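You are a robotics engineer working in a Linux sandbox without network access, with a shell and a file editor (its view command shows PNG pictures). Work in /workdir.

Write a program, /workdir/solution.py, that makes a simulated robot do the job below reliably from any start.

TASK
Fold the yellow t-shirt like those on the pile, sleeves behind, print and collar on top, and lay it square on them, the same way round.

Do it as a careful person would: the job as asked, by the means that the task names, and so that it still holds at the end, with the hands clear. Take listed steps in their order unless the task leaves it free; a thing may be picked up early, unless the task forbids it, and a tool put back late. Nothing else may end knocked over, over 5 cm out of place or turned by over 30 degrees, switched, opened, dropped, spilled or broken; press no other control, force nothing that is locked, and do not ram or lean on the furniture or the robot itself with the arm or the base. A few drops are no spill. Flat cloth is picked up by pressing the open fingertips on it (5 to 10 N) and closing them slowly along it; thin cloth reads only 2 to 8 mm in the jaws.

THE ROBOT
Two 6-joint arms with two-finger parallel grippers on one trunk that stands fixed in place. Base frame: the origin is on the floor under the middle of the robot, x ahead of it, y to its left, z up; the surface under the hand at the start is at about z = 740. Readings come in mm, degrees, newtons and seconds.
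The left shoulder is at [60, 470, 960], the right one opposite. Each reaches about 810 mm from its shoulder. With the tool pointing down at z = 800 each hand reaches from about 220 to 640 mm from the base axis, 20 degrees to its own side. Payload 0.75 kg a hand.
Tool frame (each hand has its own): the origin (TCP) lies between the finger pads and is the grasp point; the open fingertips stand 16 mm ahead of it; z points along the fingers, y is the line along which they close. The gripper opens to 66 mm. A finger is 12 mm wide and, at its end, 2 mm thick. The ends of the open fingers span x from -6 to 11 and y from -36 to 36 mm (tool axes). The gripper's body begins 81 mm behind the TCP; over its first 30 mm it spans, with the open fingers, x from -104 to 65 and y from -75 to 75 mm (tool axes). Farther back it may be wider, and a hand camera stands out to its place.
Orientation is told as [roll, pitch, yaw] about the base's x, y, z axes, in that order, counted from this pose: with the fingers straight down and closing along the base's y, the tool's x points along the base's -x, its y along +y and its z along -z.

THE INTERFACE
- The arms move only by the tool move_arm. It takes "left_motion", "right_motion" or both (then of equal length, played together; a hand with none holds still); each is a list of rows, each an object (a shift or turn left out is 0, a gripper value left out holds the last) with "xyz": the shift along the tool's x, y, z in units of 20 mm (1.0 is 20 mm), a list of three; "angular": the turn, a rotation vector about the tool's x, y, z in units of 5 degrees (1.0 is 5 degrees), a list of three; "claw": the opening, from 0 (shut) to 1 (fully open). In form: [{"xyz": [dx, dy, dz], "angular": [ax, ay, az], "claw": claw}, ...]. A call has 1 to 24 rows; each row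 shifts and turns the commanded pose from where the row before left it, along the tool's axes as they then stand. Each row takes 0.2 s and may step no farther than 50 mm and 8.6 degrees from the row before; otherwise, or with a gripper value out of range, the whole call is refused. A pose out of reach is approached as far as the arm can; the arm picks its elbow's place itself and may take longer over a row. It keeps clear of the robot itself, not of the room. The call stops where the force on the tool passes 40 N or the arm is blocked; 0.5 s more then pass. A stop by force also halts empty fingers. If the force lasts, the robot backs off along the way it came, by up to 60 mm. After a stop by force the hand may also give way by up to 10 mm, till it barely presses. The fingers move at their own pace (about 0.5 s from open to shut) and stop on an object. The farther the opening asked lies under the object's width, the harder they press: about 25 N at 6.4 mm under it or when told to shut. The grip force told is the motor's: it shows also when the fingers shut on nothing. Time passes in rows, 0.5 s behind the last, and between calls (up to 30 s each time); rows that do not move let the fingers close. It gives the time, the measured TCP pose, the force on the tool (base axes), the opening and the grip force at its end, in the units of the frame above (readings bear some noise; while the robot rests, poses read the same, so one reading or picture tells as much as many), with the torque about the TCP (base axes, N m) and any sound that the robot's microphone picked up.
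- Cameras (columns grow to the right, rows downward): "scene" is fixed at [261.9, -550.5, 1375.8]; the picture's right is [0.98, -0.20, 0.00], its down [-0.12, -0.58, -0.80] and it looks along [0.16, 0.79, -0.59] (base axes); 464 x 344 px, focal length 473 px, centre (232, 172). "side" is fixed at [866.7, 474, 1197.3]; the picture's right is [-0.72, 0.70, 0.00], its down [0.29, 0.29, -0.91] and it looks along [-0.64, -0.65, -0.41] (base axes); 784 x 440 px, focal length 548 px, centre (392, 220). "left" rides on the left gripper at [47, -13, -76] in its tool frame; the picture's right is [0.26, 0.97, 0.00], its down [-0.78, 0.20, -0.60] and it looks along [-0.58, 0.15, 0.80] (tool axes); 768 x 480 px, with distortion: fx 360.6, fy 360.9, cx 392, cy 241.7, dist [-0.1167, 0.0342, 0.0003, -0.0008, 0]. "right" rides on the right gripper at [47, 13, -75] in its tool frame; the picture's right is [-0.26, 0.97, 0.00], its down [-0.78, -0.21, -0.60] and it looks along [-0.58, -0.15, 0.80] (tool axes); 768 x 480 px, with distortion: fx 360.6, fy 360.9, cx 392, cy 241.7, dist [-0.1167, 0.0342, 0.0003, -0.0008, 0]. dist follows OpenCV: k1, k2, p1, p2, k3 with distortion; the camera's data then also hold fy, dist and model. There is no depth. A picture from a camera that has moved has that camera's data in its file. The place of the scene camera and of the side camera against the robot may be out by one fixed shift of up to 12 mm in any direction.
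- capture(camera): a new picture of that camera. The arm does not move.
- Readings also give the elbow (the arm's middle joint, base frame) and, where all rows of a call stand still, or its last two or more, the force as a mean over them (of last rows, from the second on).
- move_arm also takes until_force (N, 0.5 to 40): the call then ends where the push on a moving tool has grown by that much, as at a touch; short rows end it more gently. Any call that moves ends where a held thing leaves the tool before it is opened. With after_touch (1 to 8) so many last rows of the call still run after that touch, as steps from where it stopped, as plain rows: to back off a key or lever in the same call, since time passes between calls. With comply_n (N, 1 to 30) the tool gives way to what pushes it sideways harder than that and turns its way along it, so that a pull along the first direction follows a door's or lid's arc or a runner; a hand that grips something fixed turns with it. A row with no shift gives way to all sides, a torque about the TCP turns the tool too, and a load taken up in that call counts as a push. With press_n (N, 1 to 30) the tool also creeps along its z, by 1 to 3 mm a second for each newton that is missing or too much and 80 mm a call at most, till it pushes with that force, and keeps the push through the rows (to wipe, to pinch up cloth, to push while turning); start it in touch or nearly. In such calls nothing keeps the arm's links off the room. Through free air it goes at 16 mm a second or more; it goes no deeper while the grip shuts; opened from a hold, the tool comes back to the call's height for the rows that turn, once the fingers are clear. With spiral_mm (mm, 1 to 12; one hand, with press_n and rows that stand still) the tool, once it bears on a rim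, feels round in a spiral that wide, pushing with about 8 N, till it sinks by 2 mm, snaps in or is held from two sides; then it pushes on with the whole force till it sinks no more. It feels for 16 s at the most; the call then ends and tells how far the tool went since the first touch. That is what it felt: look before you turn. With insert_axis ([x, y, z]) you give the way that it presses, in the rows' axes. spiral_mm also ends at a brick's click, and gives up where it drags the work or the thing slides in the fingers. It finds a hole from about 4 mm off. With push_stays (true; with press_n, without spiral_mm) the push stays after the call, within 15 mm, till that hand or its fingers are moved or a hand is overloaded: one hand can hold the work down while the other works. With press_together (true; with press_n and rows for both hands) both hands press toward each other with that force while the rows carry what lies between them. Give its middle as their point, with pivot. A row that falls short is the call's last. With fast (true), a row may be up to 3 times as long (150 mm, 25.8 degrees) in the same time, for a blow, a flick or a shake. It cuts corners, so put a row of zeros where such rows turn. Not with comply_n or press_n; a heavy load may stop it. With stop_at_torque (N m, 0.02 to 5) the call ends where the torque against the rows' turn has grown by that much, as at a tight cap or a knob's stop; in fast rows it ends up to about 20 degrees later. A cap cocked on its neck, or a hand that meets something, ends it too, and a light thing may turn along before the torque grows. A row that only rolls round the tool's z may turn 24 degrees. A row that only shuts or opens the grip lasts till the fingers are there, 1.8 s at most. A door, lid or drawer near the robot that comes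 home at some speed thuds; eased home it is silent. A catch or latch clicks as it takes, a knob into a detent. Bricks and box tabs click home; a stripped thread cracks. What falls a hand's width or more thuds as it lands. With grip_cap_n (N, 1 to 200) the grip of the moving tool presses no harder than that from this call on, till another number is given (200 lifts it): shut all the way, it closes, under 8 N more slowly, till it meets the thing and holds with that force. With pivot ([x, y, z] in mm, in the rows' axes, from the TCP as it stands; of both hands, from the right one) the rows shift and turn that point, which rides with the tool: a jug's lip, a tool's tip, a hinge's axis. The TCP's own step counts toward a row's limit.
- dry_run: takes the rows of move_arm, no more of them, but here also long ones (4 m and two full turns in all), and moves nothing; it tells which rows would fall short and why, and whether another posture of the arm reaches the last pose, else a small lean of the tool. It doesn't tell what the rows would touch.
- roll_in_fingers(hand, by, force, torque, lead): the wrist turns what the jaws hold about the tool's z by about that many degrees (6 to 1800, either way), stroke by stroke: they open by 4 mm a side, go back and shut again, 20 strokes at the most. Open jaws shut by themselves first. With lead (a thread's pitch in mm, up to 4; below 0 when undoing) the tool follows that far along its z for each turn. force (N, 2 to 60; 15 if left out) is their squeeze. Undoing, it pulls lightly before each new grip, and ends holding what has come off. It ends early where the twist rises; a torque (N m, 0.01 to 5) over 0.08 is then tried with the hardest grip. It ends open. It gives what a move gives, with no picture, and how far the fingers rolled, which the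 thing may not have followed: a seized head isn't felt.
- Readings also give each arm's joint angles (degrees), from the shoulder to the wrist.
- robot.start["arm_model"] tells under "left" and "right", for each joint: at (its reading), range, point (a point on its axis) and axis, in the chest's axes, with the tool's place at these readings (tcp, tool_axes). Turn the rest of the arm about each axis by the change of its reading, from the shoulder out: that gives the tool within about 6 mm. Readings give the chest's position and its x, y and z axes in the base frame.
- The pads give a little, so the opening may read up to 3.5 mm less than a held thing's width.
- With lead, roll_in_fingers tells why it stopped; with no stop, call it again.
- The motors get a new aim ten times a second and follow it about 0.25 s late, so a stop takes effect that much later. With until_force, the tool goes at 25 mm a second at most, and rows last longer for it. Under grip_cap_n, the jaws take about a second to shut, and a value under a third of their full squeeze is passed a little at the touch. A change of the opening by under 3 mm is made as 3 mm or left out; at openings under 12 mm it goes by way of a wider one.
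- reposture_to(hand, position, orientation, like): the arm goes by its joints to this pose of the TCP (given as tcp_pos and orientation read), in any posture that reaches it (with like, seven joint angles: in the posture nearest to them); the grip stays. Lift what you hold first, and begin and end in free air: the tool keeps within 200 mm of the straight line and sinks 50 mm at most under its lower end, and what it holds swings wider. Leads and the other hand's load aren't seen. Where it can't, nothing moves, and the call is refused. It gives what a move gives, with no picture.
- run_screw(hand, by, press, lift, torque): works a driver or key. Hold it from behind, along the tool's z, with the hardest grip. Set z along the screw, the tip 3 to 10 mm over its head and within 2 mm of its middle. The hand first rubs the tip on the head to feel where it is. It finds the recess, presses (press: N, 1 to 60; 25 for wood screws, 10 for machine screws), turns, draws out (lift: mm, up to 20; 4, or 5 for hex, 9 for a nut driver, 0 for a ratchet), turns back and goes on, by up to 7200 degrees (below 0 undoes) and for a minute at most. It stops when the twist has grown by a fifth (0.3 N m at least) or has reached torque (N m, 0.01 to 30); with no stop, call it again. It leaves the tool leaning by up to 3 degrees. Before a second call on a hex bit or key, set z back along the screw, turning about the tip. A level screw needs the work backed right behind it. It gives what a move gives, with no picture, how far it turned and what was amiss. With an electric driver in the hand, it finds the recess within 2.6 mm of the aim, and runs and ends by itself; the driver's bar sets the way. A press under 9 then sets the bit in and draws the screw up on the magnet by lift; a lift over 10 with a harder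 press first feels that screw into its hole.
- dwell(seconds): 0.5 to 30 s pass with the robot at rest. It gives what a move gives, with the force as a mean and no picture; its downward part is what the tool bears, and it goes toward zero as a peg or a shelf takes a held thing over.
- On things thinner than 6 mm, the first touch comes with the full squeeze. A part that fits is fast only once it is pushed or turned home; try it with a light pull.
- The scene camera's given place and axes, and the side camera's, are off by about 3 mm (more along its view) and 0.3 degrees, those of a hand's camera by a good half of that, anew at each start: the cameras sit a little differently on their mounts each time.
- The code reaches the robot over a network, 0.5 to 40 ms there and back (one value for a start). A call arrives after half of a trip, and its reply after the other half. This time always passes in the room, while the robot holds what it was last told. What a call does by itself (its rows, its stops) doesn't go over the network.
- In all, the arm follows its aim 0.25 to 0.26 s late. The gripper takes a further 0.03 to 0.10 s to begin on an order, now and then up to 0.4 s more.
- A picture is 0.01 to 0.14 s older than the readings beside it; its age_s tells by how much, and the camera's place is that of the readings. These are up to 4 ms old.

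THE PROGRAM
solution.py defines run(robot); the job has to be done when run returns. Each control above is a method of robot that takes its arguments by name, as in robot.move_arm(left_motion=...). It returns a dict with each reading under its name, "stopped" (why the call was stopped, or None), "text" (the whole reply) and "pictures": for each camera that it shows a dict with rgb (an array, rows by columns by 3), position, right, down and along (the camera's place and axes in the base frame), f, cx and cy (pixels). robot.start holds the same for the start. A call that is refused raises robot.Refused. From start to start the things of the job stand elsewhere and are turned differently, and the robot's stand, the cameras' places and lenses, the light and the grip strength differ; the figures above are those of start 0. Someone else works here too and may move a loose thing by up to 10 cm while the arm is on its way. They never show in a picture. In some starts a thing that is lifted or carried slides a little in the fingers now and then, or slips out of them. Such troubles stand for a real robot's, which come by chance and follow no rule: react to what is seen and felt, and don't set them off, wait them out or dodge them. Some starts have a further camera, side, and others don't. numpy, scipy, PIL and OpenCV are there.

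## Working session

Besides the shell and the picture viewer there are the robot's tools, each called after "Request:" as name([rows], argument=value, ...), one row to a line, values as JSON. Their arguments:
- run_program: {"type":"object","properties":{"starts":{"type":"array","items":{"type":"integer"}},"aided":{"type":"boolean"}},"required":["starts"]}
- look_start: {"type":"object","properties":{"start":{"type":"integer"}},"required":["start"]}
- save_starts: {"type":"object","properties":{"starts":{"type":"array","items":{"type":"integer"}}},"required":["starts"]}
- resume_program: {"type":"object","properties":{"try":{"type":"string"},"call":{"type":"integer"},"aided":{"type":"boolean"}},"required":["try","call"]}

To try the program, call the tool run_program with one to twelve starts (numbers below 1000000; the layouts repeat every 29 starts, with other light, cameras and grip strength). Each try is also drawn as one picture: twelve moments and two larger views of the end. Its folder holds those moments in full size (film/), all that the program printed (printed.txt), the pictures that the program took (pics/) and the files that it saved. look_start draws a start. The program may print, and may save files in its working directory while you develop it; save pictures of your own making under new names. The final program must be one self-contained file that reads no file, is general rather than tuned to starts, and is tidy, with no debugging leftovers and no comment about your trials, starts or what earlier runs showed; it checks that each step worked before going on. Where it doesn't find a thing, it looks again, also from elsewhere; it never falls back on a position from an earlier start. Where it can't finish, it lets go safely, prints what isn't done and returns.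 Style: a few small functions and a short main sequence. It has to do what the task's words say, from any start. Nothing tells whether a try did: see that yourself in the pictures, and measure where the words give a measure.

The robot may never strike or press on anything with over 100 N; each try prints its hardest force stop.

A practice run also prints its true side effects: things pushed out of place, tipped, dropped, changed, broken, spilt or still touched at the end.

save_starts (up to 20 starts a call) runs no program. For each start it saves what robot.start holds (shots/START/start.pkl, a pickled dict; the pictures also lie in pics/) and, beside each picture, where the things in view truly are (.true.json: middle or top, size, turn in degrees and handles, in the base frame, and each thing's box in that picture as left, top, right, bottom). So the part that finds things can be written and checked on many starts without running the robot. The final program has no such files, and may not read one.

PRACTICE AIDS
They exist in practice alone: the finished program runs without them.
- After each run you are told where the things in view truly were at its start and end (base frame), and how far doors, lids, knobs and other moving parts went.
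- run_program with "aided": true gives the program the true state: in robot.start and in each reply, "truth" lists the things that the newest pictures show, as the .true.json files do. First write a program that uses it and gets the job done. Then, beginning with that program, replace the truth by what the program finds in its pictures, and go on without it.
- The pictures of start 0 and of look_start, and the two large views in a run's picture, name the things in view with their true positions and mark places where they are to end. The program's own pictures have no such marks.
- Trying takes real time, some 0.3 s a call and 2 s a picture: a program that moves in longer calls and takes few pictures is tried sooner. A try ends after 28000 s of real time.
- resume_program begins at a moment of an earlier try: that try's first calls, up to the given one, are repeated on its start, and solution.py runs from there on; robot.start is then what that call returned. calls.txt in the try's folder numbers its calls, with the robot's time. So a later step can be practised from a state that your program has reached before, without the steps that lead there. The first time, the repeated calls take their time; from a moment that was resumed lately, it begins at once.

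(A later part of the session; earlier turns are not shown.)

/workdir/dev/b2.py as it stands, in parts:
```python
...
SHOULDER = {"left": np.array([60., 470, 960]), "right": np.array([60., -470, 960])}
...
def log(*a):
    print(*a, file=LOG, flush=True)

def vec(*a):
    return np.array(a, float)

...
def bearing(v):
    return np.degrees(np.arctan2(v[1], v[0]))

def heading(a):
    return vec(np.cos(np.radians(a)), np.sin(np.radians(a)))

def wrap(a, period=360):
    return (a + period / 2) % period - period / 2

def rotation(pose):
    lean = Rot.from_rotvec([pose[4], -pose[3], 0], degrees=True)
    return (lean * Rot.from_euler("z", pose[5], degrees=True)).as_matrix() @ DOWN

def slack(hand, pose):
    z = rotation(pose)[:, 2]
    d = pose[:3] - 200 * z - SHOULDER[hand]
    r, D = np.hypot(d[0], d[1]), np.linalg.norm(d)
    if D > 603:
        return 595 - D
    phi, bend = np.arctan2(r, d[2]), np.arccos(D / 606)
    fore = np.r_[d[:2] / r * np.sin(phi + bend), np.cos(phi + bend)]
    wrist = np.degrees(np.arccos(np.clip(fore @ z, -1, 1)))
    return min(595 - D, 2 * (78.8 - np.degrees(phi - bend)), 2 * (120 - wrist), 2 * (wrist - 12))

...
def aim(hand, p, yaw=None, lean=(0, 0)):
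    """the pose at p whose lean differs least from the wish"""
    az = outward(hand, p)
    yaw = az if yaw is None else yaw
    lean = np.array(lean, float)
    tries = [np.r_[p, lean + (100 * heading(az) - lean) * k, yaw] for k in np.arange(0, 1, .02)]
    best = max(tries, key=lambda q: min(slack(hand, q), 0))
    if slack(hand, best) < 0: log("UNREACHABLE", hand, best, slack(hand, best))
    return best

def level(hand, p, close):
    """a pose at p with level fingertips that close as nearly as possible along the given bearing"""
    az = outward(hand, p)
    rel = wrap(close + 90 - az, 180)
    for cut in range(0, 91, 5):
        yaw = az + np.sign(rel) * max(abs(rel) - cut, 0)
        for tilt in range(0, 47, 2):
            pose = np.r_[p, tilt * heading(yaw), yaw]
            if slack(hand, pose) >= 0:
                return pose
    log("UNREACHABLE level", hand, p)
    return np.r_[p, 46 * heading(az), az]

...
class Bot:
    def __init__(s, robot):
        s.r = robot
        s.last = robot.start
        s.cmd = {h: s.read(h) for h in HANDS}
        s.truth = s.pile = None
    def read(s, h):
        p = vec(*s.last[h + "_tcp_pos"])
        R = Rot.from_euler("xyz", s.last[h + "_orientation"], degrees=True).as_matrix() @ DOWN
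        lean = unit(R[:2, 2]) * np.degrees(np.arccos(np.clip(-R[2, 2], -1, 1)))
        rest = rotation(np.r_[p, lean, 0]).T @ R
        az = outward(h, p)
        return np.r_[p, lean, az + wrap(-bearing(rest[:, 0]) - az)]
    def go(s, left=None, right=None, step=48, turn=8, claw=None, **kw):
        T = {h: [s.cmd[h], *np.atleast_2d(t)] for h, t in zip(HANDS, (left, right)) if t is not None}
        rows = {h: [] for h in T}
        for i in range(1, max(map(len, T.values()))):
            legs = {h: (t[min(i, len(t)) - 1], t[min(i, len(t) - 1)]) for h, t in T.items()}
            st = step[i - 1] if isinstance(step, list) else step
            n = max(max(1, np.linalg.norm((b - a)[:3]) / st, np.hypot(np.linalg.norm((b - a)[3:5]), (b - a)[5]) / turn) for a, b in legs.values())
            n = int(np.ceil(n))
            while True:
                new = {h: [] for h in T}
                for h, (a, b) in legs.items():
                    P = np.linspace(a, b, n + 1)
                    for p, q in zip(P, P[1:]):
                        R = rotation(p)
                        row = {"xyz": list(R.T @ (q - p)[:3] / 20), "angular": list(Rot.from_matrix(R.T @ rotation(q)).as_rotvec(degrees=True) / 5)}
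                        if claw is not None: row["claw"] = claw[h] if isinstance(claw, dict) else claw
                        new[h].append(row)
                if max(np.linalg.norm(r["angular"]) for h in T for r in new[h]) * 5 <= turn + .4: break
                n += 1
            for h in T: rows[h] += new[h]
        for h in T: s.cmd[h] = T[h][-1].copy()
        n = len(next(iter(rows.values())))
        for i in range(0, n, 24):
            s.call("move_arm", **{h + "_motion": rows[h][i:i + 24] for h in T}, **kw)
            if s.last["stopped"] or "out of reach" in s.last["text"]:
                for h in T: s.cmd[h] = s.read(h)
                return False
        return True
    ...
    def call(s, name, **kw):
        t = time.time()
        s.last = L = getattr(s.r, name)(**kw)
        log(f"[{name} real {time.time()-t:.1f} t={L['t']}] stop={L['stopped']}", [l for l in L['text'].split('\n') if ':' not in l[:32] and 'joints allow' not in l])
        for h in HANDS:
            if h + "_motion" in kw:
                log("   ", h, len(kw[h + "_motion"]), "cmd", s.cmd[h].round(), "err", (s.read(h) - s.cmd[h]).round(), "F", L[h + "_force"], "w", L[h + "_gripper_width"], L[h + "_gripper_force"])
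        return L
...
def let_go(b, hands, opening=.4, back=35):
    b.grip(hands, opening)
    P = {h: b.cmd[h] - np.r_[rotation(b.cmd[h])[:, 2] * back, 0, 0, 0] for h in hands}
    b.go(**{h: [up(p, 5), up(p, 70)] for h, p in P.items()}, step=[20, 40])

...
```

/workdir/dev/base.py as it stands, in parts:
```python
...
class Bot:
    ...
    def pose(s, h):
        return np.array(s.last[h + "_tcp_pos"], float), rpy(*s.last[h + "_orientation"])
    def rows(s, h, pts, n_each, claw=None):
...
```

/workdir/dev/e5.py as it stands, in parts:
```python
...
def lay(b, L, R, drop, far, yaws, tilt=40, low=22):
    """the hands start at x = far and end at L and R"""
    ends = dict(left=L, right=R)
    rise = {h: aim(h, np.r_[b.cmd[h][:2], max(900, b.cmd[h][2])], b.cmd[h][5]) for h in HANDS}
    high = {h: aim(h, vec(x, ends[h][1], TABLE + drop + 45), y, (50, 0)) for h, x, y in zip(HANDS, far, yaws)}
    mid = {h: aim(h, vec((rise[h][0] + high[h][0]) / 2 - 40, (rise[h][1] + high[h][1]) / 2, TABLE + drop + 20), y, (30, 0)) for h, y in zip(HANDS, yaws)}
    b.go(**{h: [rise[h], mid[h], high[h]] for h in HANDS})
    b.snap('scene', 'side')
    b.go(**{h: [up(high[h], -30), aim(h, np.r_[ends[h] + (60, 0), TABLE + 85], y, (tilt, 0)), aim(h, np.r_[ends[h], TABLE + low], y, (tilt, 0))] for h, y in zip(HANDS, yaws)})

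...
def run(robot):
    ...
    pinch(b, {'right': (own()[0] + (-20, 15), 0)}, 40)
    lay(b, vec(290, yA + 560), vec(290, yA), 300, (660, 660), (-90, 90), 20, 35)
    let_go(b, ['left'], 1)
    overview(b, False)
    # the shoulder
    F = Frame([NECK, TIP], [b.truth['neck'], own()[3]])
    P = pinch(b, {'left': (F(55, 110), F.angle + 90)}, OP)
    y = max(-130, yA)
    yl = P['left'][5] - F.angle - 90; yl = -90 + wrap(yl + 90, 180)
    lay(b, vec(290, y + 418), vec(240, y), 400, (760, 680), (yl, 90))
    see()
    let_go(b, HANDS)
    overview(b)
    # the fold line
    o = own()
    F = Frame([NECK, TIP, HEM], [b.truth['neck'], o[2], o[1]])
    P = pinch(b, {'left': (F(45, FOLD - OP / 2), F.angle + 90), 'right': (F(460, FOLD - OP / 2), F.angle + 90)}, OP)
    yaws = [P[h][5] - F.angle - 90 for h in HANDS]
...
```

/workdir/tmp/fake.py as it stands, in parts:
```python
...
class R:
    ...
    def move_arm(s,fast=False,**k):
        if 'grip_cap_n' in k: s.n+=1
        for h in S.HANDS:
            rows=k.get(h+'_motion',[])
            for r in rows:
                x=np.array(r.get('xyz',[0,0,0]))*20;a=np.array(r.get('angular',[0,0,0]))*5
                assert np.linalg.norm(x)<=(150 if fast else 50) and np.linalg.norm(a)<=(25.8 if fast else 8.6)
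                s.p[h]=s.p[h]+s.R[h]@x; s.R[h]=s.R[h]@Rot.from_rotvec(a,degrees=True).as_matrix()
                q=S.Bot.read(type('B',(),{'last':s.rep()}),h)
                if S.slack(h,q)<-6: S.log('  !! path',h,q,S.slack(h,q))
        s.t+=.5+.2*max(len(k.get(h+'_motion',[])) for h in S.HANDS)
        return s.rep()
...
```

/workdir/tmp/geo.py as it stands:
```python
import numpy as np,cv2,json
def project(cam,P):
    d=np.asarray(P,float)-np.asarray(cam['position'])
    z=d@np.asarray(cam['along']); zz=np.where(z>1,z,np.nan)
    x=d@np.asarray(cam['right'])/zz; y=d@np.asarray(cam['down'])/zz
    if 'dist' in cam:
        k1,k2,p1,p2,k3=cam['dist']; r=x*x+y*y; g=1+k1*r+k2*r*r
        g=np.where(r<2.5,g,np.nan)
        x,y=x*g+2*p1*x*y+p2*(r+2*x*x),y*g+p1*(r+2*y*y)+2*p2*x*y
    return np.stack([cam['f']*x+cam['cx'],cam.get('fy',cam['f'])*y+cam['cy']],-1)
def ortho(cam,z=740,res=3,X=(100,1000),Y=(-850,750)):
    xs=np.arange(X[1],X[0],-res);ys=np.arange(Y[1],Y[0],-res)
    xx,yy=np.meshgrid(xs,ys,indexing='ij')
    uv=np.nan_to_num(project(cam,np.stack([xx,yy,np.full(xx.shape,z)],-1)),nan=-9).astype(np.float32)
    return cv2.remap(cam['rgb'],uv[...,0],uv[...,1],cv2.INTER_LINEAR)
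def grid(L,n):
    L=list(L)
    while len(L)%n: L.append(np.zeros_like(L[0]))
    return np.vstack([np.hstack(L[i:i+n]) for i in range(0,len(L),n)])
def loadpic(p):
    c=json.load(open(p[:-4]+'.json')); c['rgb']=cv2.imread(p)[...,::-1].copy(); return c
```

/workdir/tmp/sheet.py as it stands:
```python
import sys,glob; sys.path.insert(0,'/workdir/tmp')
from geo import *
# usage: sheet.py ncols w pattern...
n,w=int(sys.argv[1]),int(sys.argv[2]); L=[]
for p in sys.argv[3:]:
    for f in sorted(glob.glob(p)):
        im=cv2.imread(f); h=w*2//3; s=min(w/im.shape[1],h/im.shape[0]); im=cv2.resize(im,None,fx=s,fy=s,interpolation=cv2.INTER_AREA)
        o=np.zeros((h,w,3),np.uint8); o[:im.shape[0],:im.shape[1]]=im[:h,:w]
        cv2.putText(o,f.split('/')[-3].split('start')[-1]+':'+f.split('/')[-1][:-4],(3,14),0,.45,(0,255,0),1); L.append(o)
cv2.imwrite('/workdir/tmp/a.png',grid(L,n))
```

```bash
cd /workdir; python - <<'E'
s=open('dev/b2.py').read()
s=s.replace('''    tries = [np.r_[p, lean + (100 * heading(az) - lean) * k, yaw] for k in np.arange(0, 1, .02)]
    best = max(tries, key=lambda q: min(slack(hand, q), 0))
''','''    tries = []
    for k in np.arange(0, 1, .02):
        tries.append(np.r_[p, lean + (100 * heading(az) - lean) * k, yaw])
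        if slack(hand, tries[-1]) >= 0:
            return tries[-1]
    best = max(tries, key=lambda q: slack(hand, q))
''')
s=s.replace("    rel = wrap(close + 90 - az, 180)\n","    bias = -25 if hand == 'left' else 25\n    rel = wrap(close + 90 - az - bias, 180) + bias\n")
s=s.replace("for cut in range(0, 91, 5)","for cut in range(0, 120, 5)")
s=s.replace("P = np.linspace(a, b, n + 1)\n","P = np.linspace(a, b, n + 1)\n                    P[1:-1] = np.reshape([p if slack(h, p) > -4 else aim(h, p[:3], p[5], p[3:5]) for p in P[1:-1]], (-1, 6))\n")
s=s.replace("<= turn + .4: break","<= turn + .4 or n > 60: break")
open('dev/b2.py','w').write(s)
s=open('dev/e5.py').read()
s=s.replace("; yl = -90 + wrap(yl + 90, 180)","")
s=s.replace("lay(b, vec(290, y + 418), vec(240, y), 400, (760, 680), (yl, 90))","lay(b, vec(305, y + 418), vec(265, y), 400, (780, 690), (yl, 90), 20, 25)")
open('dev/e5.py','w').write(s)
E
cat dev/b2.py dev/e5.py > solution.py; for v in 478 461 391 409; do python tmp/fake.py $v; grep -E '!!|UNRE|pinch' tmp/log.txt | cut -c1-130; done
```

```text
pinch left [412.6 128.1] -26.800834946954602 close 2.842170943040401e-14
pinch right [395  13] 0 close 0.0
pinch left [481.8 114.5] -43.47871064284885 close 0.0
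pinch left [409.  125.4] -18.25756307538974 close -1.4210854715202004e-14
pinch right [395  13] 0 close 0.0
pinch left [481.8 114.5] -43.47871064284885 close 0.0
pinch left [399.3 107.5] 21.39289035198145 close -1.4210854715202004e-14
pinch right [395  13] 0 close 0.0
pinch left [481.8 114.5] -43.47871064284885 close 0.0
pinch left [400.5 112.4] 11.650299437537669 close 0.0
pinch right [395  13] 0 close 0.0
pinch left [481.8 114.5] -43.47871064284885 close 0.0
Traceback (most recent call last):
  File "/workdir/tmp/fake.py", line 40, in <module>
    S.run(R())
    ~~~~~^^^^^
  File "/workdir/solution.py", line 234, in run
    lay(b, vec(305, y + 418), vec(265, y), 400, (780, 690), (yl, 90), 20, 25)
    ~~~^^^^^^^^^^^^^^^^^^^^^^^^^^^^^^^^^^^^^^^^^^^^^^^^^^^^^^^^^^^^^^^^^^^^^^
  File "/workdir/solution.py", line 198, in lay
    b.go(**{h: [up(high[h], -30), aim(h, np.r_[ends[h] + (60, 0), TABLE + 85], y, (tilt, 0)), aim(h, np.r_[ends[h], TABLE + low], y, (tilt, 0))] for h, y in zip(HANDS, yaws)})
    ~~~~^^^^^^^^^^^^^^^^^^^^^^^^^^^^^^^^^^^^^^^^^^^^^^^^^^^^^^^^^^^^^^^^^^^^^^^^^^^^^^^^^^^^^^^^^^^^^^^^^^^^^^^^^^^^^^^^^^^^^^^^^^^^^^^^^^^^^^^^^^^^^^^^^^^^^^^^^^^^^^^^^^^^^^^
  File "/workdir/solution.py", line 116, in go
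    s.call("move_arm", **{h + "_motion": rows[h][i:i + 24] for h in T}, **kw)
    ~~~~~~^^^^^^^^^^^^^^^^^^^^^^^^^^^^^^^^^^^^^^^^^^^^^^^^^^^^^^^^^^^^^^^^^^^
  File "/workdir/solution.py", line 127, in call
    s.last = L = getattr(s.r, name)(**kw)
                 ~~~~~~~~~~~~~~~~~~^^^^^^
  File "/workdir/tmp/fake.py", line 32, in move_arm
    assert np.linalg.norm(x)<=(150 if fast else 50) and np.linalg.norm(a)<=(25.8 if fast else 8.6)
           ^^^^^^^^^^^^^^^^^^^^^^^^^^^^^^^^^^^^^^^^^^^^^^^^^^^^^^^^^^^^^^^^^^^^^^^^^^^^^^^^^^^^^^^
AssertionError
Traceback (most recent call last):
  File "/workdir/tmp/fake.py", line 40, in <module>
    S.run(R())
    ~~~~~^^^^^
  File "/workdir/solution.py", line 234, in run
    lay(b, vec(305, y + 418), vec(265, y), 400, (780, 690), (yl, 90), 20, 25)
    ~~~^^^^^^^^^^^^^^^^^^^^^^^^^^^^^^^^^^^^^^^^^^^^^^^^^^^^^^^^^^^^^^^^^^^^^^
  File "/workdir/solution.py", line 198, in lay
    b.go(**{h: [up(high[h], -30), aim(h, np.r_[ends[h] + (60, 0), TABLE + 85], y, (tilt, 0)), aim(h, np.r_[ends[h], TABLE + low], y, (tilt, 0))] for h, y in zip(HANDS, yaws)})
    ~~~~^^^^^^^^^^^^^^^^^^^^^^^^^^^^^^^^^^^^^^^^^^^^^^^^^^^^^^^^^^^^^^^^^^^^^^^^^^^^^^^^^^^^^^^^^^^^^^^^^^^^^^^^^^^^^^^^^^^^^^^^^^^^^^^^^^^^^^^^^^^^^^^^^^^^^^^^^^^^^^^^^^^^^^^
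  File "/workdir/solution.py", line 116, in go
    s.call("move_arm", **{h + "_motion": rows[h][i:i + 24] for h in T}, **kw)
    ~~~~~~^^^^^^^^^^^^^^^^^^^^^^^^^^^^^^^^^^^^^^^^^^^^^^^^^^^^^^^^^^^^^^^^^^^
  File "/workdir/solution.py", line 127, in call
    s.last = L = getattr(s.r, name)(**kw)
                 ~~~~~~~~~~~~~~~~~~^^^^^^
  File "/workdir/tmp/fake.py", line 32, in move_arm
    assert np.linalg.norm(x)<=(150 if fast else 50) and np.linalg.norm(a)<=(25.8 if fast else 8.6)
           ^^^^^^^^^^^^^^^^^^^^^^^^^^^^^^^^^^^^^^^^^^^^^^^^^^^^^^^^^^^^^^^^^^^^^^^^^^^^^^^^^^^^^^^
AssertionError
Traceback (most recent call last):
  File "/workdir/tmp/fake.py", line 40, in <module>
    S.run(R())
    ~~~~~^^^^^
  File "/workdir/solution.py", line 234, in run
    lay(b, vec(305, y + 418), vec(265, y), 400, (780, 690), (yl, 90), 20, 25)
    ~~~^^^^^^^^^^^^^^^^^^^^^^^^^^^^^^^^^^^^^^^^^^^^^^^^^^^^^^^^^^^^^^^^^^^^^^
  File "/workdir/solution.py", line 198, in lay
    b.go(**{h: [up(high[h], -30), aim(h, np.r_[ends[h] + (60, 0), TABLE + 85], y, (tilt, 0)), aim(h, np.r_[ends[h], TABLE + low], y, (tilt, 0))] for h, y in zip(HANDS, yaws)})
    ~~~~^^^^^^^^^^^^^^^^^^^^^^^^^^^^^^^^^^^^^^^^^^^^^^^^^^^^^^^^^^^^^^^^^^^^^^^^^^^^^^^^^^^^^^^^^^^^^^^^^^^^^^^^^^^^^^^^^^^^^^^^^^^^^^^^^^^^^^^^^^^^^^^^^^^^^^^^^^^^^^^^^^^^^^^
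  File "/workdir/solution.py", line 116, in go
    s.call("move_arm", **{h + "_motion": rows[h][i:i + 24] for h in T}, **kw)
    ~~~~~~^^^^^^^^^^^^^^^^^^^^^^^^^^^^^^^^^^^^^^^^^^^^^^^^^^^^^^^^^^^^^^^^^^^
  File "/workdir/solution.py", line 127, in call
    s.last = L = getattr(s.r, name)(**kw)
                 ~~~~~~~~~~~~~~~~~~^^^^^^
  File "/workdir/tmp/fake.py", line 32, in move_arm
    assert np.linalg.norm(x)<=(150 if fast else 50) and np.linalg.norm(a)<=(25.8 if fast else 8.6)
           ^^^^^^^^^^^^^^^^^^^^^^^^^^^^^^^^^^^^^^^^^^^^^^^^^^^^^^^^^^^^^^^^^^^^^^^^^^^^^^^^^^^^^^^
AssertionError
Traceback (most recent call last):
  File "/workdir/tmp/fake.py", line 40, in <module>
    S.run(R())
    ~~~~~^^^^^
  File "/workdir/solution.py", line 234, in run
    lay(b, vec(305, y + 418), vec(265, y), 400, (780, 690), (yl, 90), 20, 25)
    ~~~^^^^^^^^^^^^^^^^^^^^^^^^^^^^^^^^^^^^^^^^^^^^^^^^^^^^^^^^^^^^^^^^^^^^^^
  File "/workdir/solution.py", line 198, in lay
    b.go(**{h: [up(high[h], -30), aim(h, np.r_[ends[h] + (60, 0), TABLE + 85], y, (tilt, 0)), aim(h, np.r_[ends[h], TABLE + low], y, (tilt, 0))] for h, y in zip(HANDS, yaws)})
    ~~~~^^^^^^^^^^^^^^^^^^^^^^^^^^^^^^^^^^^^^^^^^^^^^^^^^^^^^^^^^^^^^^^^^^^^^^^^^^^^^^^^^^^^^^^^^^^^^^^^^^^^^^^^^^^^^^^^^^^^^^^^^^^^^^^^^^^^^^^^^^^^^^^^^^^^^^^^^^^^^^^^^^^^^^^
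  File "/workdir/solution.py", line 116, in go
    s.call("move_arm", **{h + "_motion": rows[h][i:i + 24] for h in T}, **kw)
    ~~~~~~^^^^^^^^^^^^^^^^^^^^^^^^^^^^^^^^^^^^^^^^^^^^^^^^^^^^^^^^^^^^^^^^^^^
  File "/workdir/solution.py", line 127, in call
    s.last = L = getattr(s.r, name)(**kw)
                 ~~~~~~~~~~~~~~~~~~^^^^^^
  File "/workdir/tmp/fake.py", line 32, in move_arm
    assert np.linalg.norm(x)<=(150 if fast else 50) and np.linalg.norm(a)<=(25.8 if fast else 8.6)
           ^^^^^^^^^^^^^^^^^^^^^^^^^^^^^^^^^^^^^^^^^^^^^^^^^^^^^^^^^^^^^^^^^^^^^^^^^^^^^^^^^^^^^^^
AssertionError
```

```bash
cd /workdir; python - <<'E'
s=open('dev/b2.py').read()
a=s.index('def slack'); b=s.index('def level')
s=s[:a]+'''def slack(hand, p, lean):
    """how far inside the arm's range the tool is at p, for each of these leans"""
    lean = np.radians(np.atleast_2d(lean))
    tilt = np.linalg.norm(lean, axis=1)
    z = np.c_[lean * np.sinc(tilt / np.pi)[:, None], -np.cos(tilt)]
    d = p - 200 * z - SHOULDER[hand]
    r, span = np.hypot(d[:, 0], d[:, 1]), np.linalg.norm(d, axis=1)
    phi, bend = np.arctan2(r, d[:, 2]), np.arccos(np.minimum(span / 606, 1))
    fore = np.c_[d[:, :2] * (np.sin(phi + bend) / r)[:, None], np.cos(phi + bend)]
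    wrist = np.degrees(np.arccos(np.clip((fore * z).sum(1), -1, 1)))
    return np.min([595 - span, 2 * (78.8 - np.degrees(phi - bend)), 2 * (120 - wrist)], axis=0)

def outward(hand, p):
    return bearing(np.asarray(p)[:2] - SHOULDER[hand][:2])

def aim(hand, p, yaw=None, lean=(0, 0)):
    return np.r_[p, lean, outward(hand, p) if yaw is None else yaw]

def reachable(hand, pose):
    """the pose, leaning away from the shoulder as far as the arm needs"""
    leans = np.linspace(pose[3:5], 110 * heading(outward(hand, pose)), 220)
    s = slack(hand, pose[:3], leans)
    if s.max() < -1: log("UNREACHABLE", hand, pose, s.max())
    return np.r_[pose[:3], leans[np.minimum(s, 0).argmax()], pose[5]]

'''+s[b:]
s=s.replace("if slack(hand, pose) >= 0:","if slack(hand, p, pose[3:5])[0] >= 0:")
a=s.index("            n = max(max(1"); b=s.index("        for h in T: s.cmd[h] = T[h][-1].copy()")
s=s[:a]+'''            P = {h: np.array([reachable(h, p) for p in np.linspace(a, b, 13)]) for h, (a, b) in legs.items()}
            for h in T: P[h][0] = s.sent[h]; s.sent[h] = P[h][-1]
            cost = np.max([np.maximum(np.linalg.norm(d[:, :3], axis=1) / st, [np.degrees(Rot.from_matrix(rotation(p).T @ rotation(q)).magnitude()) / turn for p, q in zip(P[h], P[h][1:])]) for h in T for d in [np.diff(P[h], axis=0)]], axis=0)
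            t = np.r_[0, np.cumsum(cost + 1e-6)]
            for h in T:
                Q = np.array([np.interp(np.linspace(0, t[-1], int(t[-1]) + 2), t, col) for col in P[h].T]).T
                for p, q in zip(Q, Q[1:]):
                    R = rotation(p)
                    row = {"xyz": list(R.T @ (q - p)[:3] / 20), "angular": list(Rot.from_matrix(R.T @ rotation(q)).as_rotvec(degrees=True) / 5)}
                    if claw is not None: row["claw"] = claw[h] if isinstance(claw, dict) else claw
                    rows[h].append(row)
'''+s[b:]
s=s.replace("        s.truth = s.pile = None","        s.sent = dict(s.cmd)\n        s.truth = s.pile = None")
s=s.replace("for h in T: s.cmd[h] = s.read(h)","for h in T: s.cmd[h] = s.sent[h] = s.read(h)")
s=s.replace('s.cmd[h].round(), "err", (s.read(h) - s.cmd[h]).round()','s.sent[h].round(), "err", (s.read(h) - s.sent[h]).round()')
s=s.replace("P = {h: b.cmd[h] - np.r_[rotation(b.cmd[h])","P = {h: b.sent[h] - np.r_[rotation(b.sent[h])")
open('dev/b2.py','w').write(s)
s=open('dev/e5.py').read()
s=s.replace("y, (50, 0))","y, (20, 0))").replace("y, (30, 0))","y, (10, 0))")
open('dev/e5.py','w').write(s)
s=open('tmp/fake.py').read()
s=s.replace("if S.slack(h,q)<-6: S.log('  !! path',h,q,S.slack(h,q))","if S.slack(h,q[:3],q[3:5])[0]<-4: S.log('  !! path',h,q,S.slack(h,q[:3],q[3:5]))")
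open('tmp/fake.py','w').write(s)
E
cat dev/b2.py dev/e5.py > solution.py; for v in 478 461 391 409; do python tmp/fake.py $v; grep -E '!!|UNRE' tmp/log.txt | cut -c1-130; done; grep -E 'cmd' tmp/log.txt | awk '$2>8' | cut -c1-70
```

```text
112.0 0
110.5 3
107.5 6
107.7 9
    left 10 cmd [ 400.  220. 1280.   29.  -21. -196.] err [ 0. -0.  0.
    right 10 cmd [ 430. -330. 1280.   34.   13.  181.] err [ 0.  0.  0
    left 15 cmd [ 400.   30. 1370.   45.  -57.  -52.] err [ 0. -0. -0.
    left 10 cmd [ 400.  260. 1075.   34.  -21.  -32.] err [ 0. -0.  0.
    left 19 cmd [ 660.  360. 1085.   29.   -2.  -90.] err [ 0. -0.  0.
    right 19 cmd [ 660. -200. 1085.   40.   11.   90.] err [ 0.  0. -0
    left 12 cmd [290. 360. 775.  20.   0. -90.] err [-0.  0.  0. -0.  
    right 12 cmd [ 290. -200.  775.   20.    0.   90.] err [-0. -0.  0
    left 19 cmd [ 780.  288. 1185.   83.  -20.  -90.] err [ 0. -0. -0.
    right 19 cmd [ 690. -130. 1185.   67.   32.   90.] err [ 0.  0. -0
    left 18 cmd [305. 288. 765.  20.   0. -90.] err [-0.  0.  0. -0.  
    right 18 cmd [ 265. -130.  765.   20.    0.   90.] err [-0. -0. -0
    left 16 cmd [ 790.  370. 1150.   74.   -9.  -90.] err [ 0. -0.  0.
    right 16 cmd [ 690.  -53. 1150.   72.   44.   90.] err [ 0.  0. -0
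    left 17 cmd [320. 370. 762.  45.   0. -90.] err [-0.  0.  0. -0.  
    right 17 cmd [320. -53. 762.  45.   0.  90.] err [-0. -0. -0. -0. 
    left 13 cmd [389. 287. 766.  45.   0. -90.] err [-0.  0.  0. -0.  
    right 13 cmd [482. -50. 766.  45.   0.  90.] err [-0. -0. -0. -0. 
    left 10 cmd [473. -60. 849.  39. -14. -20.] err [-0.  0. -0. -0.  
    right 10 cmd [330. -65. 846.   0.   0.   0.] err [-0. -0. -0. -0. 
    left 11 cmd [490. 160. 775.   0.   0. -20.] err [-0.  0. -0. -0.  
    right 11 cmd [330. 160. 775.  11.  25.   0.] err [-0. -0. -0. -0. 
    left 10 cmd [ 430.  220. 1280.   30.  -20. -194.] err [ 0. -0.  0.
    right 10 cmd [ 420. -150. 1240.   27.   24.  202.] err [ 0.  0. -0
    right 14 cmd [ 582. -580. 1116.   15.   -3.   32.] err [ 0.  0.  0
    right 15 cmd [ 414. -310.  805.   21.  -34.   32.] err [-0. -0.  0
```

Request:
run_program(starts=[18,11,9,21,3,24,7,14,10,6,5,28], aided=true)

```text
start 18: the program crashed; ended at 3 s after 3 calls; force stops 0; side effects: none; picture: runs/008_start18/film.png
truly, at the start (base frame, mm): yellow t-shirt middle [478.0, 199.0, 777.0], its own corners (two of the hem, then the upper outer ends) [[461.0, 243.0, 741.0], [489.0, 202.0, 742.0], [435.0, 103.0, 741.0], [448.0, 169.0, 741.0]], the middle of its top edge [465.0, 169.0, 801.0], 16% lying open; folded yellow t-shirt middle [463.0, -450.0, 771.0], turned -117.0 degrees; folded yellow t-shirt middle [473.0, -446.0, 750.0], turned -120.0 degrees
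truly, at the end (base frame, mm): yellow t-shirt middle [478.0, 199.0, 777.0], its own corners (two of the hem, then the upper outer ends) [[461.0, 243.0, 741.0], [489.0, 202.0, 742.0], [435.0, 103.0, 741.0], [448.0, 169.0, 741.0]], the middle of its top edge [465.0, 169.0, 801.0], 16% lying open
Traceback (most recent call last):
  File "solution.py", line 210, in run
    yA = max(-200, b.pile['centre'][1] + 200)
                   ~~~~~~^^^^^^^^^^
TypeError: 'NoneType' object is not subscriptable

start 11: the program crashed; ended at 3 s after 3 calls; force stops 0; side effects: none; picture: runs/008_start11/film.png
truly, at the start (base frame, mm): yellow t-shirt middle [463.0, 129.0, 777.0], its own corners (two of the hem, then the upper outer ends) [[454.0, 175.0, 741.0], [474.0, 129.0, 742.0], [403.0, 41.0, 741.0], [428.0, 105.0, 741.0]], the middle of its top edge [444.0, 101.0, 801.0], 16% lying open; folded yellow t-shirt middle [473.0, -420.0, 771.0], turned -104.0 degrees; folded yellow t-shirt middle [483.0, -421.0, 750.0], turned -107.0 degrees
truly, at the end (base frame, mm): yellow t-shirt middle [463.0, 129.0, 777.0], its own corners (two of the hem, then the upper outer ends) [[454.0, 175.0, 741.0], [474.0, 129.0, 742.0], [403.0, 41.0, 741.0], [428.0, 105.0, 741.0]], the middle of its top edge [444.0, 101.0, 801.0], 16% lying open
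Traceback (most recent call last):
  File "solution.py", line 210, in run
    yA = max(-200, b.pile['centre'][1] + 200)
                   ~~~~~~^^^^^^^^^^
TypeError: 'NoneType' object is not subscriptable

start 9: the program crashed; ended at 3 s after 3 calls; force stops 0; side effects: none; picture: runs/008_start9/film.png
truly, at the start (base frame, mm): yellow t-shirt middle [440.0, 193.0, 777.0], its own corners (two of the hem, then the upper outer ends) [[429.0, 239.0, 741.0], [452.0, 194.0, 742.0], [385.0, 103.0, 741.0], [407.0, 168.0, 741.0]], the middle of its top edge [423.0, 165.0, 801.0], 16% lying open; folded yellow t-shirt middle [513.0, -432.0, 771.0], turned -110.0 degrees; folded yellow t-shirt middle [523.0, -430.0, 750.0], turned -113.0 degrees
truly, at the end (base frame, mm): yellow t-shirt middle [440.0, 193.0, 777.0], its own corners (two of the hem, then the upper outer ends) [[429.0, 239.0, 741.0], [452.0, 194.0, 742.0], [385.0, 103.0, 741.0], [407.0, 168.0, 741.0]], the middle of its top edge [423.0, 165.0, 801.0], 16% lying open
Traceback (most recent call last):
  File "solution.py", line 210, in run
    yA = max(-200, b.pile['centre'][1] + 200)
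                   ~~~~~~^^^^^^^^^^
TypeError: 'NoneType' object is not subscriptable

start 21: the program crashed; ended at 3 s after 3 calls; force stops 0; side effects: none; picture: runs/008_start21/film.png
truly, at the start (base frame, mm): yellow t-shirt middle [461.0, 219.0, 777.0], its own corners (two of the hem, then the upper outer ends) [[458.0, 266.0, 741.0], [472.0, 217.0, 742.0], [389.0, 140.0, 741.0], [422.0, 200.0, 741.0]], the middle of its top edge [438.0, 194.0, 801.0], 16% lying open; folded yellow t-shirt middle [441.0, -382.0, 771.0], turned -103.0 degrees; folded yellow t-shirt middle [451.0, -385.0, 750.0], turned -105.0 degrees
truly, at the end (base frame, mm): yellow t-shirt middle [461.0, 219.0, 777.0], its own corners (two of the hem, then the upper outer ends) [[458.0, 266.0, 741.0], [472.0, 217.0, 742.0], [389.0, 140.0, 741.0], [422.0, 200.0, 741.0]], the middle of its top edge [438.0, 194.0, 801.0], 16% lying open
Traceback (most recent call last):
  File "solution.py", line 210, in run
    yA = max(-200, b.pile['centre'][1] + 200)
                   ~~~~~~^^^^^^^^^^
TypeError: 'NoneType' object is not subscriptable

start 3: the program crashed; ended at 3 s after 3 calls; force stops 0; side effects: none; picture: runs/008_start3/film.png
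truly, at the start (base frame, mm): yellow t-shirt middle [432.0, 243.0, 777.0], its own corners (two of the hem, then the upper outer ends) [[409.0, 284.0, 741.0], [443.0, 247.0, 742.0], [403.0, 141.0, 741.0], [406.0, 209.0, 741.0]], the middle of its top edge [423.0, 211.0, 801.0], 16% lying open; folded yellow t-shirt middle [426.0, -431.0, 771.0], turned -68.0 degrees; folded yellow t-shirt middle [434.0, -420.0, 750.0], turned -71.0 degrees
truly, at the end (base frame, mm): yellow t-shirt middle [432.0, 243.0, 777.0], its own corners (two of the hem, then the upper outer ends) [[409.0, 284.0, 741.0], [443.0, 247.0, 742.0], [403.0, 141.0, 741.0], [406.0, 209.0, 741.0]], the middle of its top edge [423.0, 211.0, 801.0], 16% lying open
Traceback (most recent call last):
  File "solution.py", line 210, in run
    yA = max(-200, b.pile['centre'][1] + 200)
                   ~~~~~~^^^^^^^^^^
TypeError: 'NoneType' object is not subscriptable

start 24: the program crashed; ended at 3 s after 3 calls; force stops 0; side effects: none; picture: runs/008_start24/film.png
truly, at the start (base frame, mm): yellow t-shirt middle [466.0, 291.0, 777.0], its own corners (two of the hem, then the upper outer ends) [[439.0, 329.0, 741.0], [477.0, 296.0, 742.0], [448.0, 187.0, 741.0], [444.0, 255.0, 741.0]], the middle of its top edge [460.0, 258.0, 801.0], 16% lying open; folded yellow t-shirt middle [432.0, -327.0, 771.0], turned -75.0 degrees; folded yellow t-shirt middle [442.0, -314.0, 750.0], turned -77.0 degrees
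truly, at the end (base frame, mm): yellow t-shirt middle [466.0, 291.0, 777.0], its own corners (two of the hem, then the upper outer ends) [[439.0, 329.0, 741.0], [477.0, 296.0, 742.0], [448.0, 187.0, 741.0], [444.0, 255.0, 741.0]], the middle of its top edge [460.0, 258.0, 801.0], 16% lying open
Traceback (most recent call last):
  File "solution.py", line 210, in run
    yA = max(-200, b.pile['centre'][1] + 200)
                   ~~~~~~^^^^^^^^^^
TypeError: 'NoneType' object is not subscriptable

start 7: the program crashed; ended at 3 s after 3 calls; force stops 0; side effects: none; picture: runs/008_start7/film.png
truly, at the start (base frame, mm): yellow t-shirt middle [391.0, 174.0, 777.0], its own corners (two of the hem, then the upper outer ends) [[371.0, 217.0, 741.0], [402.0, 177.0, 742.0], [353.0, 75.0, 741.0], [362.0, 142.0, 741.0]], the middle of its top edge [379.0, 143.0, 801.0], 16% lying open; folded yellow t-shirt middle [431.0, -416.0, 771.0], turned -102.0 degrees; folded yellow t-shirt middle [440.0, -419.0, 750.0], turned -105.0 degrees
truly, at the end (base frame, mm): yellow t-shirt middle [391.0, 174.0, 777.0], its own corners (two of the hem, then the upper outer ends) [[371.0, 217.0, 741.0], [402.0, 177.0, 742.0], [353.0, 75.0, 741.0], [362.0, 142.0, 741.0]], the middle of its top edge [379.0, 143.0, 801.0], 16% lying open
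Traceback (most recent call last):
  File "solution.py", line 210, in run
    yA = max(-200, b.pile['centre'][1] + 200)
                   ~~~~~~^^^^^^^^^^
TypeError: 'NoneType' object is not subscriptable

start 14: the program crashed; ended at 3 s after 3 calls; force stops 0; side effects: none; picture: runs/008_start14/film.png
truly, at the start (base frame, mm): yellow t-shirt middle [389.0, 265.0, 777.0], its own corners (two of the hem, then the upper outer ends) [[379.0, 311.0, 741.0], [400.0, 265.0, 742.0], [330.0, 177.0, 741.0], [354.0, 240.0, 741.0]], the middle of its top edge [370.0, 237.0, 801.0], 16% lying open; folded yellow t-shirt middle [397.0, -355.0, 771.0], turned -95.0 degrees; folded yellow t-shirt middle [406.0, -357.0, 750.0], turned -97.0 degrees
truly, at the end (base frame, mm): yellow t-shirt middle [389.0, 265.0, 777.0], its own corners (two of the hem, then the upper outer ends) [[379.0, 311.0, 741.0], [400.0, 265.0, 742.0], [330.0, 177.0, 741.0], [354.0, 240.0, 741.0]], the middle of its top edge [370.0, 237.0, 801.0], 16% lying open
Traceback (most recent call last):
  File "solution.py", line 210, in run
    yA = max(-200, b.pile['centre'][1] + 200)
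                   ~~~~~~^^^^^^^^^^
TypeError: 'NoneType' object is not subscriptable

start 10: the program crashed; ended at 3 s after 3 calls; force stops 0; side effects: none; picture: runs/008_start10/film.png
truly, at the start (base frame, mm): yellow t-shirt middle [444.0, 265.0, 777.0], its own corners (two of the hem, then the upper outer ends) [[427.0, 309.0, 741.0], [455.0, 268.0, 742.0], [401.0, 169.0, 741.0], [414.0, 236.0, 741.0]], the middle of its top edge [431.0, 235.0, 801.0], 16% lying open; folded yellow t-shirt middle [405.0, -290.0, 771.0], turned -98.0 degrees; folded yellow t-shirt middle [415.0, -295.0, 750.0], turned -101.0 degrees
truly, at the end (base frame, mm): yellow t-shirt middle [444.0, 265.0, 777.0], its own corners (two of the hem, then the upper outer ends) [[427.0, 309.0, 741.0], [455.0, 268.0, 742.0], [401.0, 169.0, 741.0], [414.0, 236.0, 741.0]], the middle of its top edge [431.0, 235.0, 801.0], 16% lying open
Traceback (most recent call last):
  File "solution.py", line 210, in run
    yA = max(-200, b.pile['centre'][1] + 200)
                   ~~~~~~^^^^^^^^^^
TypeError: 'NoneType' object is not subscriptable

start 6: the program crashed; ended at 3 s after 3 calls; force stops 0; side effects: none; picture: runs/008_start6/film.png
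truly, at the start (base frame, mm): yellow t-shirt middle [409.0, 224.0, 777.0], its own corners (two of the hem, then the upper outer ends) [[385.0, 265.0, 741.0], [420.0, 228.0, 742.0], [381.0, 122.0, 741.0], [384.0, 190.0, 741.0]], the middle of its top edge [400.0, 192.0, 801.0], 16% lying open; folded yellow t-shirt middle [537.0, -403.0, 771.0], turned -74.0 degrees
truly, at the end (base frame, mm): yellow t-shirt middle [409.0, 224.0, 777.0], its own corners (two of the hem, then the upper outer ends) [[385.0, 265.0, 741.0], [420.0, 228.0, 742.0], [381.0, 122.0, 741.0], [384.0, 190.0, 741.0]], the middle of its top edge [400.0, 192.0, 801.0], 16% lying open
Traceback (most recent call last):
  File "solution.py", line 210, in run
    yA = max(-200, b.pile['centre'][1] + 200)
                   ~~~~~~^^^^^^^^^^
TypeError: 'NoneType' object is not subscriptable

start 5: the program crashed; ended at 3 s after 3 calls; force stops 0; side effects: none; picture: runs/008_start5/film.png
truly, at the start (base frame, mm): yellow t-shirt middle [359.0, 240.0, 777.0], its own corners (two of the hem, then the upper outer ends) [[345.0, 285.0, 741.0], [370.0, 241.0, 742.0], [308.0, 147.0, 741.0], [326.0, 212.0, 741.0]], the middle of its top edge [343.0, 211.0, 801.0], 16% lying open; folded yellow t-shirt middle [460.0, -322.0, 771.0], turned -79.0 degrees; folded yellow t-shirt middle [471.0, -310.0, 750.0], turned -82.0 degrees
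truly, at the end (base frame, mm): yellow t-shirt middle [359.0, 240.0, 777.0], its own corners (two of the hem, then the upper outer ends) [[345.0, 285.0, 741.0], [370.0, 241.0, 742.0], [308.0, 147.0, 741.0], [326.0, 212.0, 741.0]], the middle of its top edge [343.0, 211.0, 801.0], 16% lying open
Traceback (most recent call last):
  File "solution.py", line 210, in run
    yA = max(-200, b.pile['centre'][1] + 200)
                   ~~~~~~^^^^^^^^^^
TypeError: 'NoneType' object is not subscriptable

start 28: the program crashed; ended at 3 s after 3 calls; force stops 0; side effects: none; picture: runs/008_start28/film.png
truly, at the start (base frame, mm): yellow t-shirt middle [499.0, 162.0, 777.0], its own corners (two of the hem, then the upper outer ends) [[464.0, 193.0, 741.0], [508.0, 168.0, 742.0], [503.0, 56.0, 741.0], [485.0, 121.0, 741.0]], the middle of its top edge [500.0, 128.0, 801.0], 16% lying open; folded yellow t-shirt middle [549.0, -396.0, 771.0], turned -65.0 degrees; folded yellow t-shirt middle [556.0, -388.0, 750.0], turned -68.0 degrees
truly, at the end (base frame, mm): yellow t-shirt middle [499.0, 162.0, 777.0], its own corners (two of the hem, then the upper outer ends) [[464.0, 193.0, 741.0], [508.0, 168.0, 742.0], [503.0, 56.0, 741.0], [485.0, 121.0, 741.0]], the middle of its top edge [500.0, 128.0, 801.0], 16% lying open
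Traceback (most recent call last):
  File "solution.py", line 210, in run
    yA = max(-200, b.pile['centre'][1] + 200)
                   ~~~~~~^^^^^^^^^^
TypeError: 'NoneType' object is not subscriptable
```

```bash
cd /workdir; cat runs/008_start11/log.txt | cut -c1-300; python tmp/sheet.py 2 768 'runs/008_start11/pics/00[1-9]*.png' 'runs/008_start5/pics/00[1-9]*.png'
```

```text
variant 1
[move_arm real 4.6 t=2.7] stop=None []
    left 10 cmd [ 400.  220. 1280.   29.  -21. -196.] err [ 2.  1. -8. -1. -0.  0.] F [1.6, -2.3, -0.5] w 66.0 0.0
    right 10 cmd [ 430. -330. 1280.   34.   13.  181.] err [-0.  0. -4. -1.  0. -0.] F [-0.3, 0.8, -0.6] w 66.0 0.0
[capture] ('left', 'right') {'centre': [463.0, 129.0, 777.0], 'corners': [[371.0, 147.0, 775.0], [398.0, 36.0, 749.0], [563.0, 79.0, 755.0], [453.0, 224.0, 795.0]], 'top_z': 847.0, 'own_corners': [[454.0, 175.0, 741.0], [474.0, 129.0, 742.0], [403.0, 41.0, 741.0], [428.0, 105.0, 741.0]], 'lies_open'
```

View /workdir/tmp/a.png

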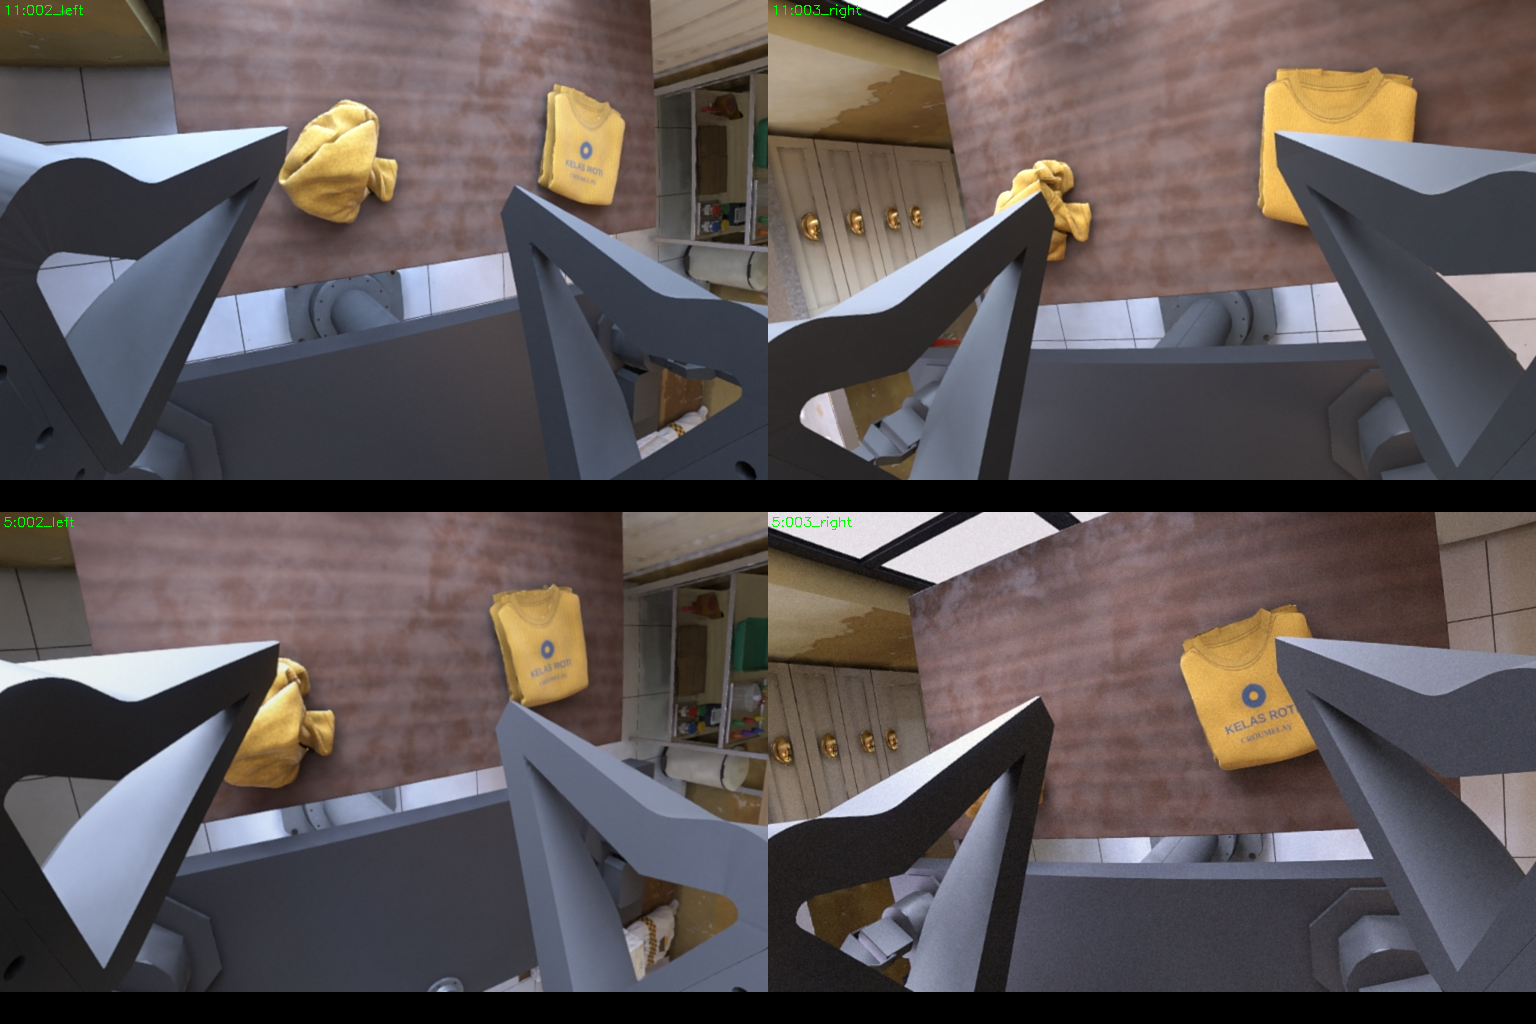

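```bash
cd /workdir; ls runs/008_start11 runs/008_start11/pics; grep -h "right 11 cmd" runs/007_start10/log.txt | head -1 | cut -c1-80; python - <<'E'
import json,glob
for f in glob.glob('shots/11/pics/*.true.json'):
    print(f,[ {k:v for k,v in t.items() if k!='own_corners'} for t in json.load(open(f)) if 'folded' in t['name']])
E
```

```text
runs/008_start11:
calls.txt
film
film.png
log.txt
pics
printed.txt
solution.py

runs/008_start11/pics:
000_left.json
000_left.png
000_right.json
000_right.png
000_scene.json
000_scene.png
000_side.json
000_side.png
002_left.json
002_left.png
003_right.json
003_right.png
    right 11 cmd [300. -90. 785.] [-0.  0. 58.] is [301.5, -80.4, 791.6] [0.0, -Traceback (most recent call last):
  File "<stdin>", line 3, in <module>
TypeError: string indices must be integers, not 'str'
```

```bash
cd /workdir; python - <<'E'
import json,glob
for f in glob.glob('shots/11/pics/*.true.json'):
    d=json.load(open(f))
    print(f,[ {k:v for k,v in t.items() if k!='own_corners'} for t in d['things'] if 'folded' in t['name']])
E
```

```text
shots/11/pics/000_side.true.json [{'name': 'folded yellow t-shirt', 'centre': [473.0, -420.0, 771.0], 'size': [215.0, 244.0, 21.0], 'yaw': -104.0, 'tilt': 0, 'foot_top_z': [761.0, 781.0], 'box': [121, 196, 275, 279]}, {'name': 'folded yellow t-shirt', 'centre': [483.0, -421.0, 750.0], 'size': [215.0, 244.0, 21.0], 'yaw': -107.0, 'tilt': 0, 'foot_top_z': [738.0, 762.0], 'box': [121, 245, 273, 292]}]
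shots/11/pics/000_scene.true.json [{'name': 'folded yellow t-shirt', 'centre': [473.0, -420.0, 771.0], 'size': [215.0, 244.0, 21.0], 'yaw': -104.0, 'tilt': 0, 'foot_top_z': [761.0, 781.0], 'box': [0, 275, 93, 344]}, {'name': 'folded yellow t-shirt', 'centre': [483.0, -421.0, 750.0], 'size': [215.0, 244.0, 21.0], 'yaw': -107.0, 'tilt': 0, 'foot_top_z': [738.0, 762.0], 'box': [80, 292, 101, 344]}]
shots/11/pics/000_right.true.json [{'name': 'folded yellow t-shirt', 'centre': [473.0, -420.0, 771.0], 'size': [215.0, 244.0, 21.0], 'yaw': -104.0, 'tilt': 0, 'foot_top_z': [761.0, 781.0], 'box': [173, 120, 370, 292]}, {'name': 'folded yellow t-shirt', 'centre': [483.0, -421.0, 750.0], 'size': [215.0, 244.0, 21.0], 'yaw': -107.0, 'tilt': 0, 'foot_top_z': [738.0, 762.0], 'box': [253, 119, 373, 284]}]
shots/11/pics/000_left.true.json [{'name': 'folded yellow t-shirt', 'centre': [473.0, -420.0, 771.0], 'size': [215.0, 244.0, 21.0], 'yaw': -104.0, 'tilt': 0, 'foot_top_z': [761.0, 781.0], 'box': [-4, 53, 17, 137]}, {'name': 'folded yellow t-shirt', 'centre': [483.0, -421.0, 750.0], 'size': [215.0, 244.0, 21.0], 'yaw': -107.0, 'tilt': 0, 'foot_top_z': [738.0, 762.0], 'box': [-4, 45, 40, 144]}]
```

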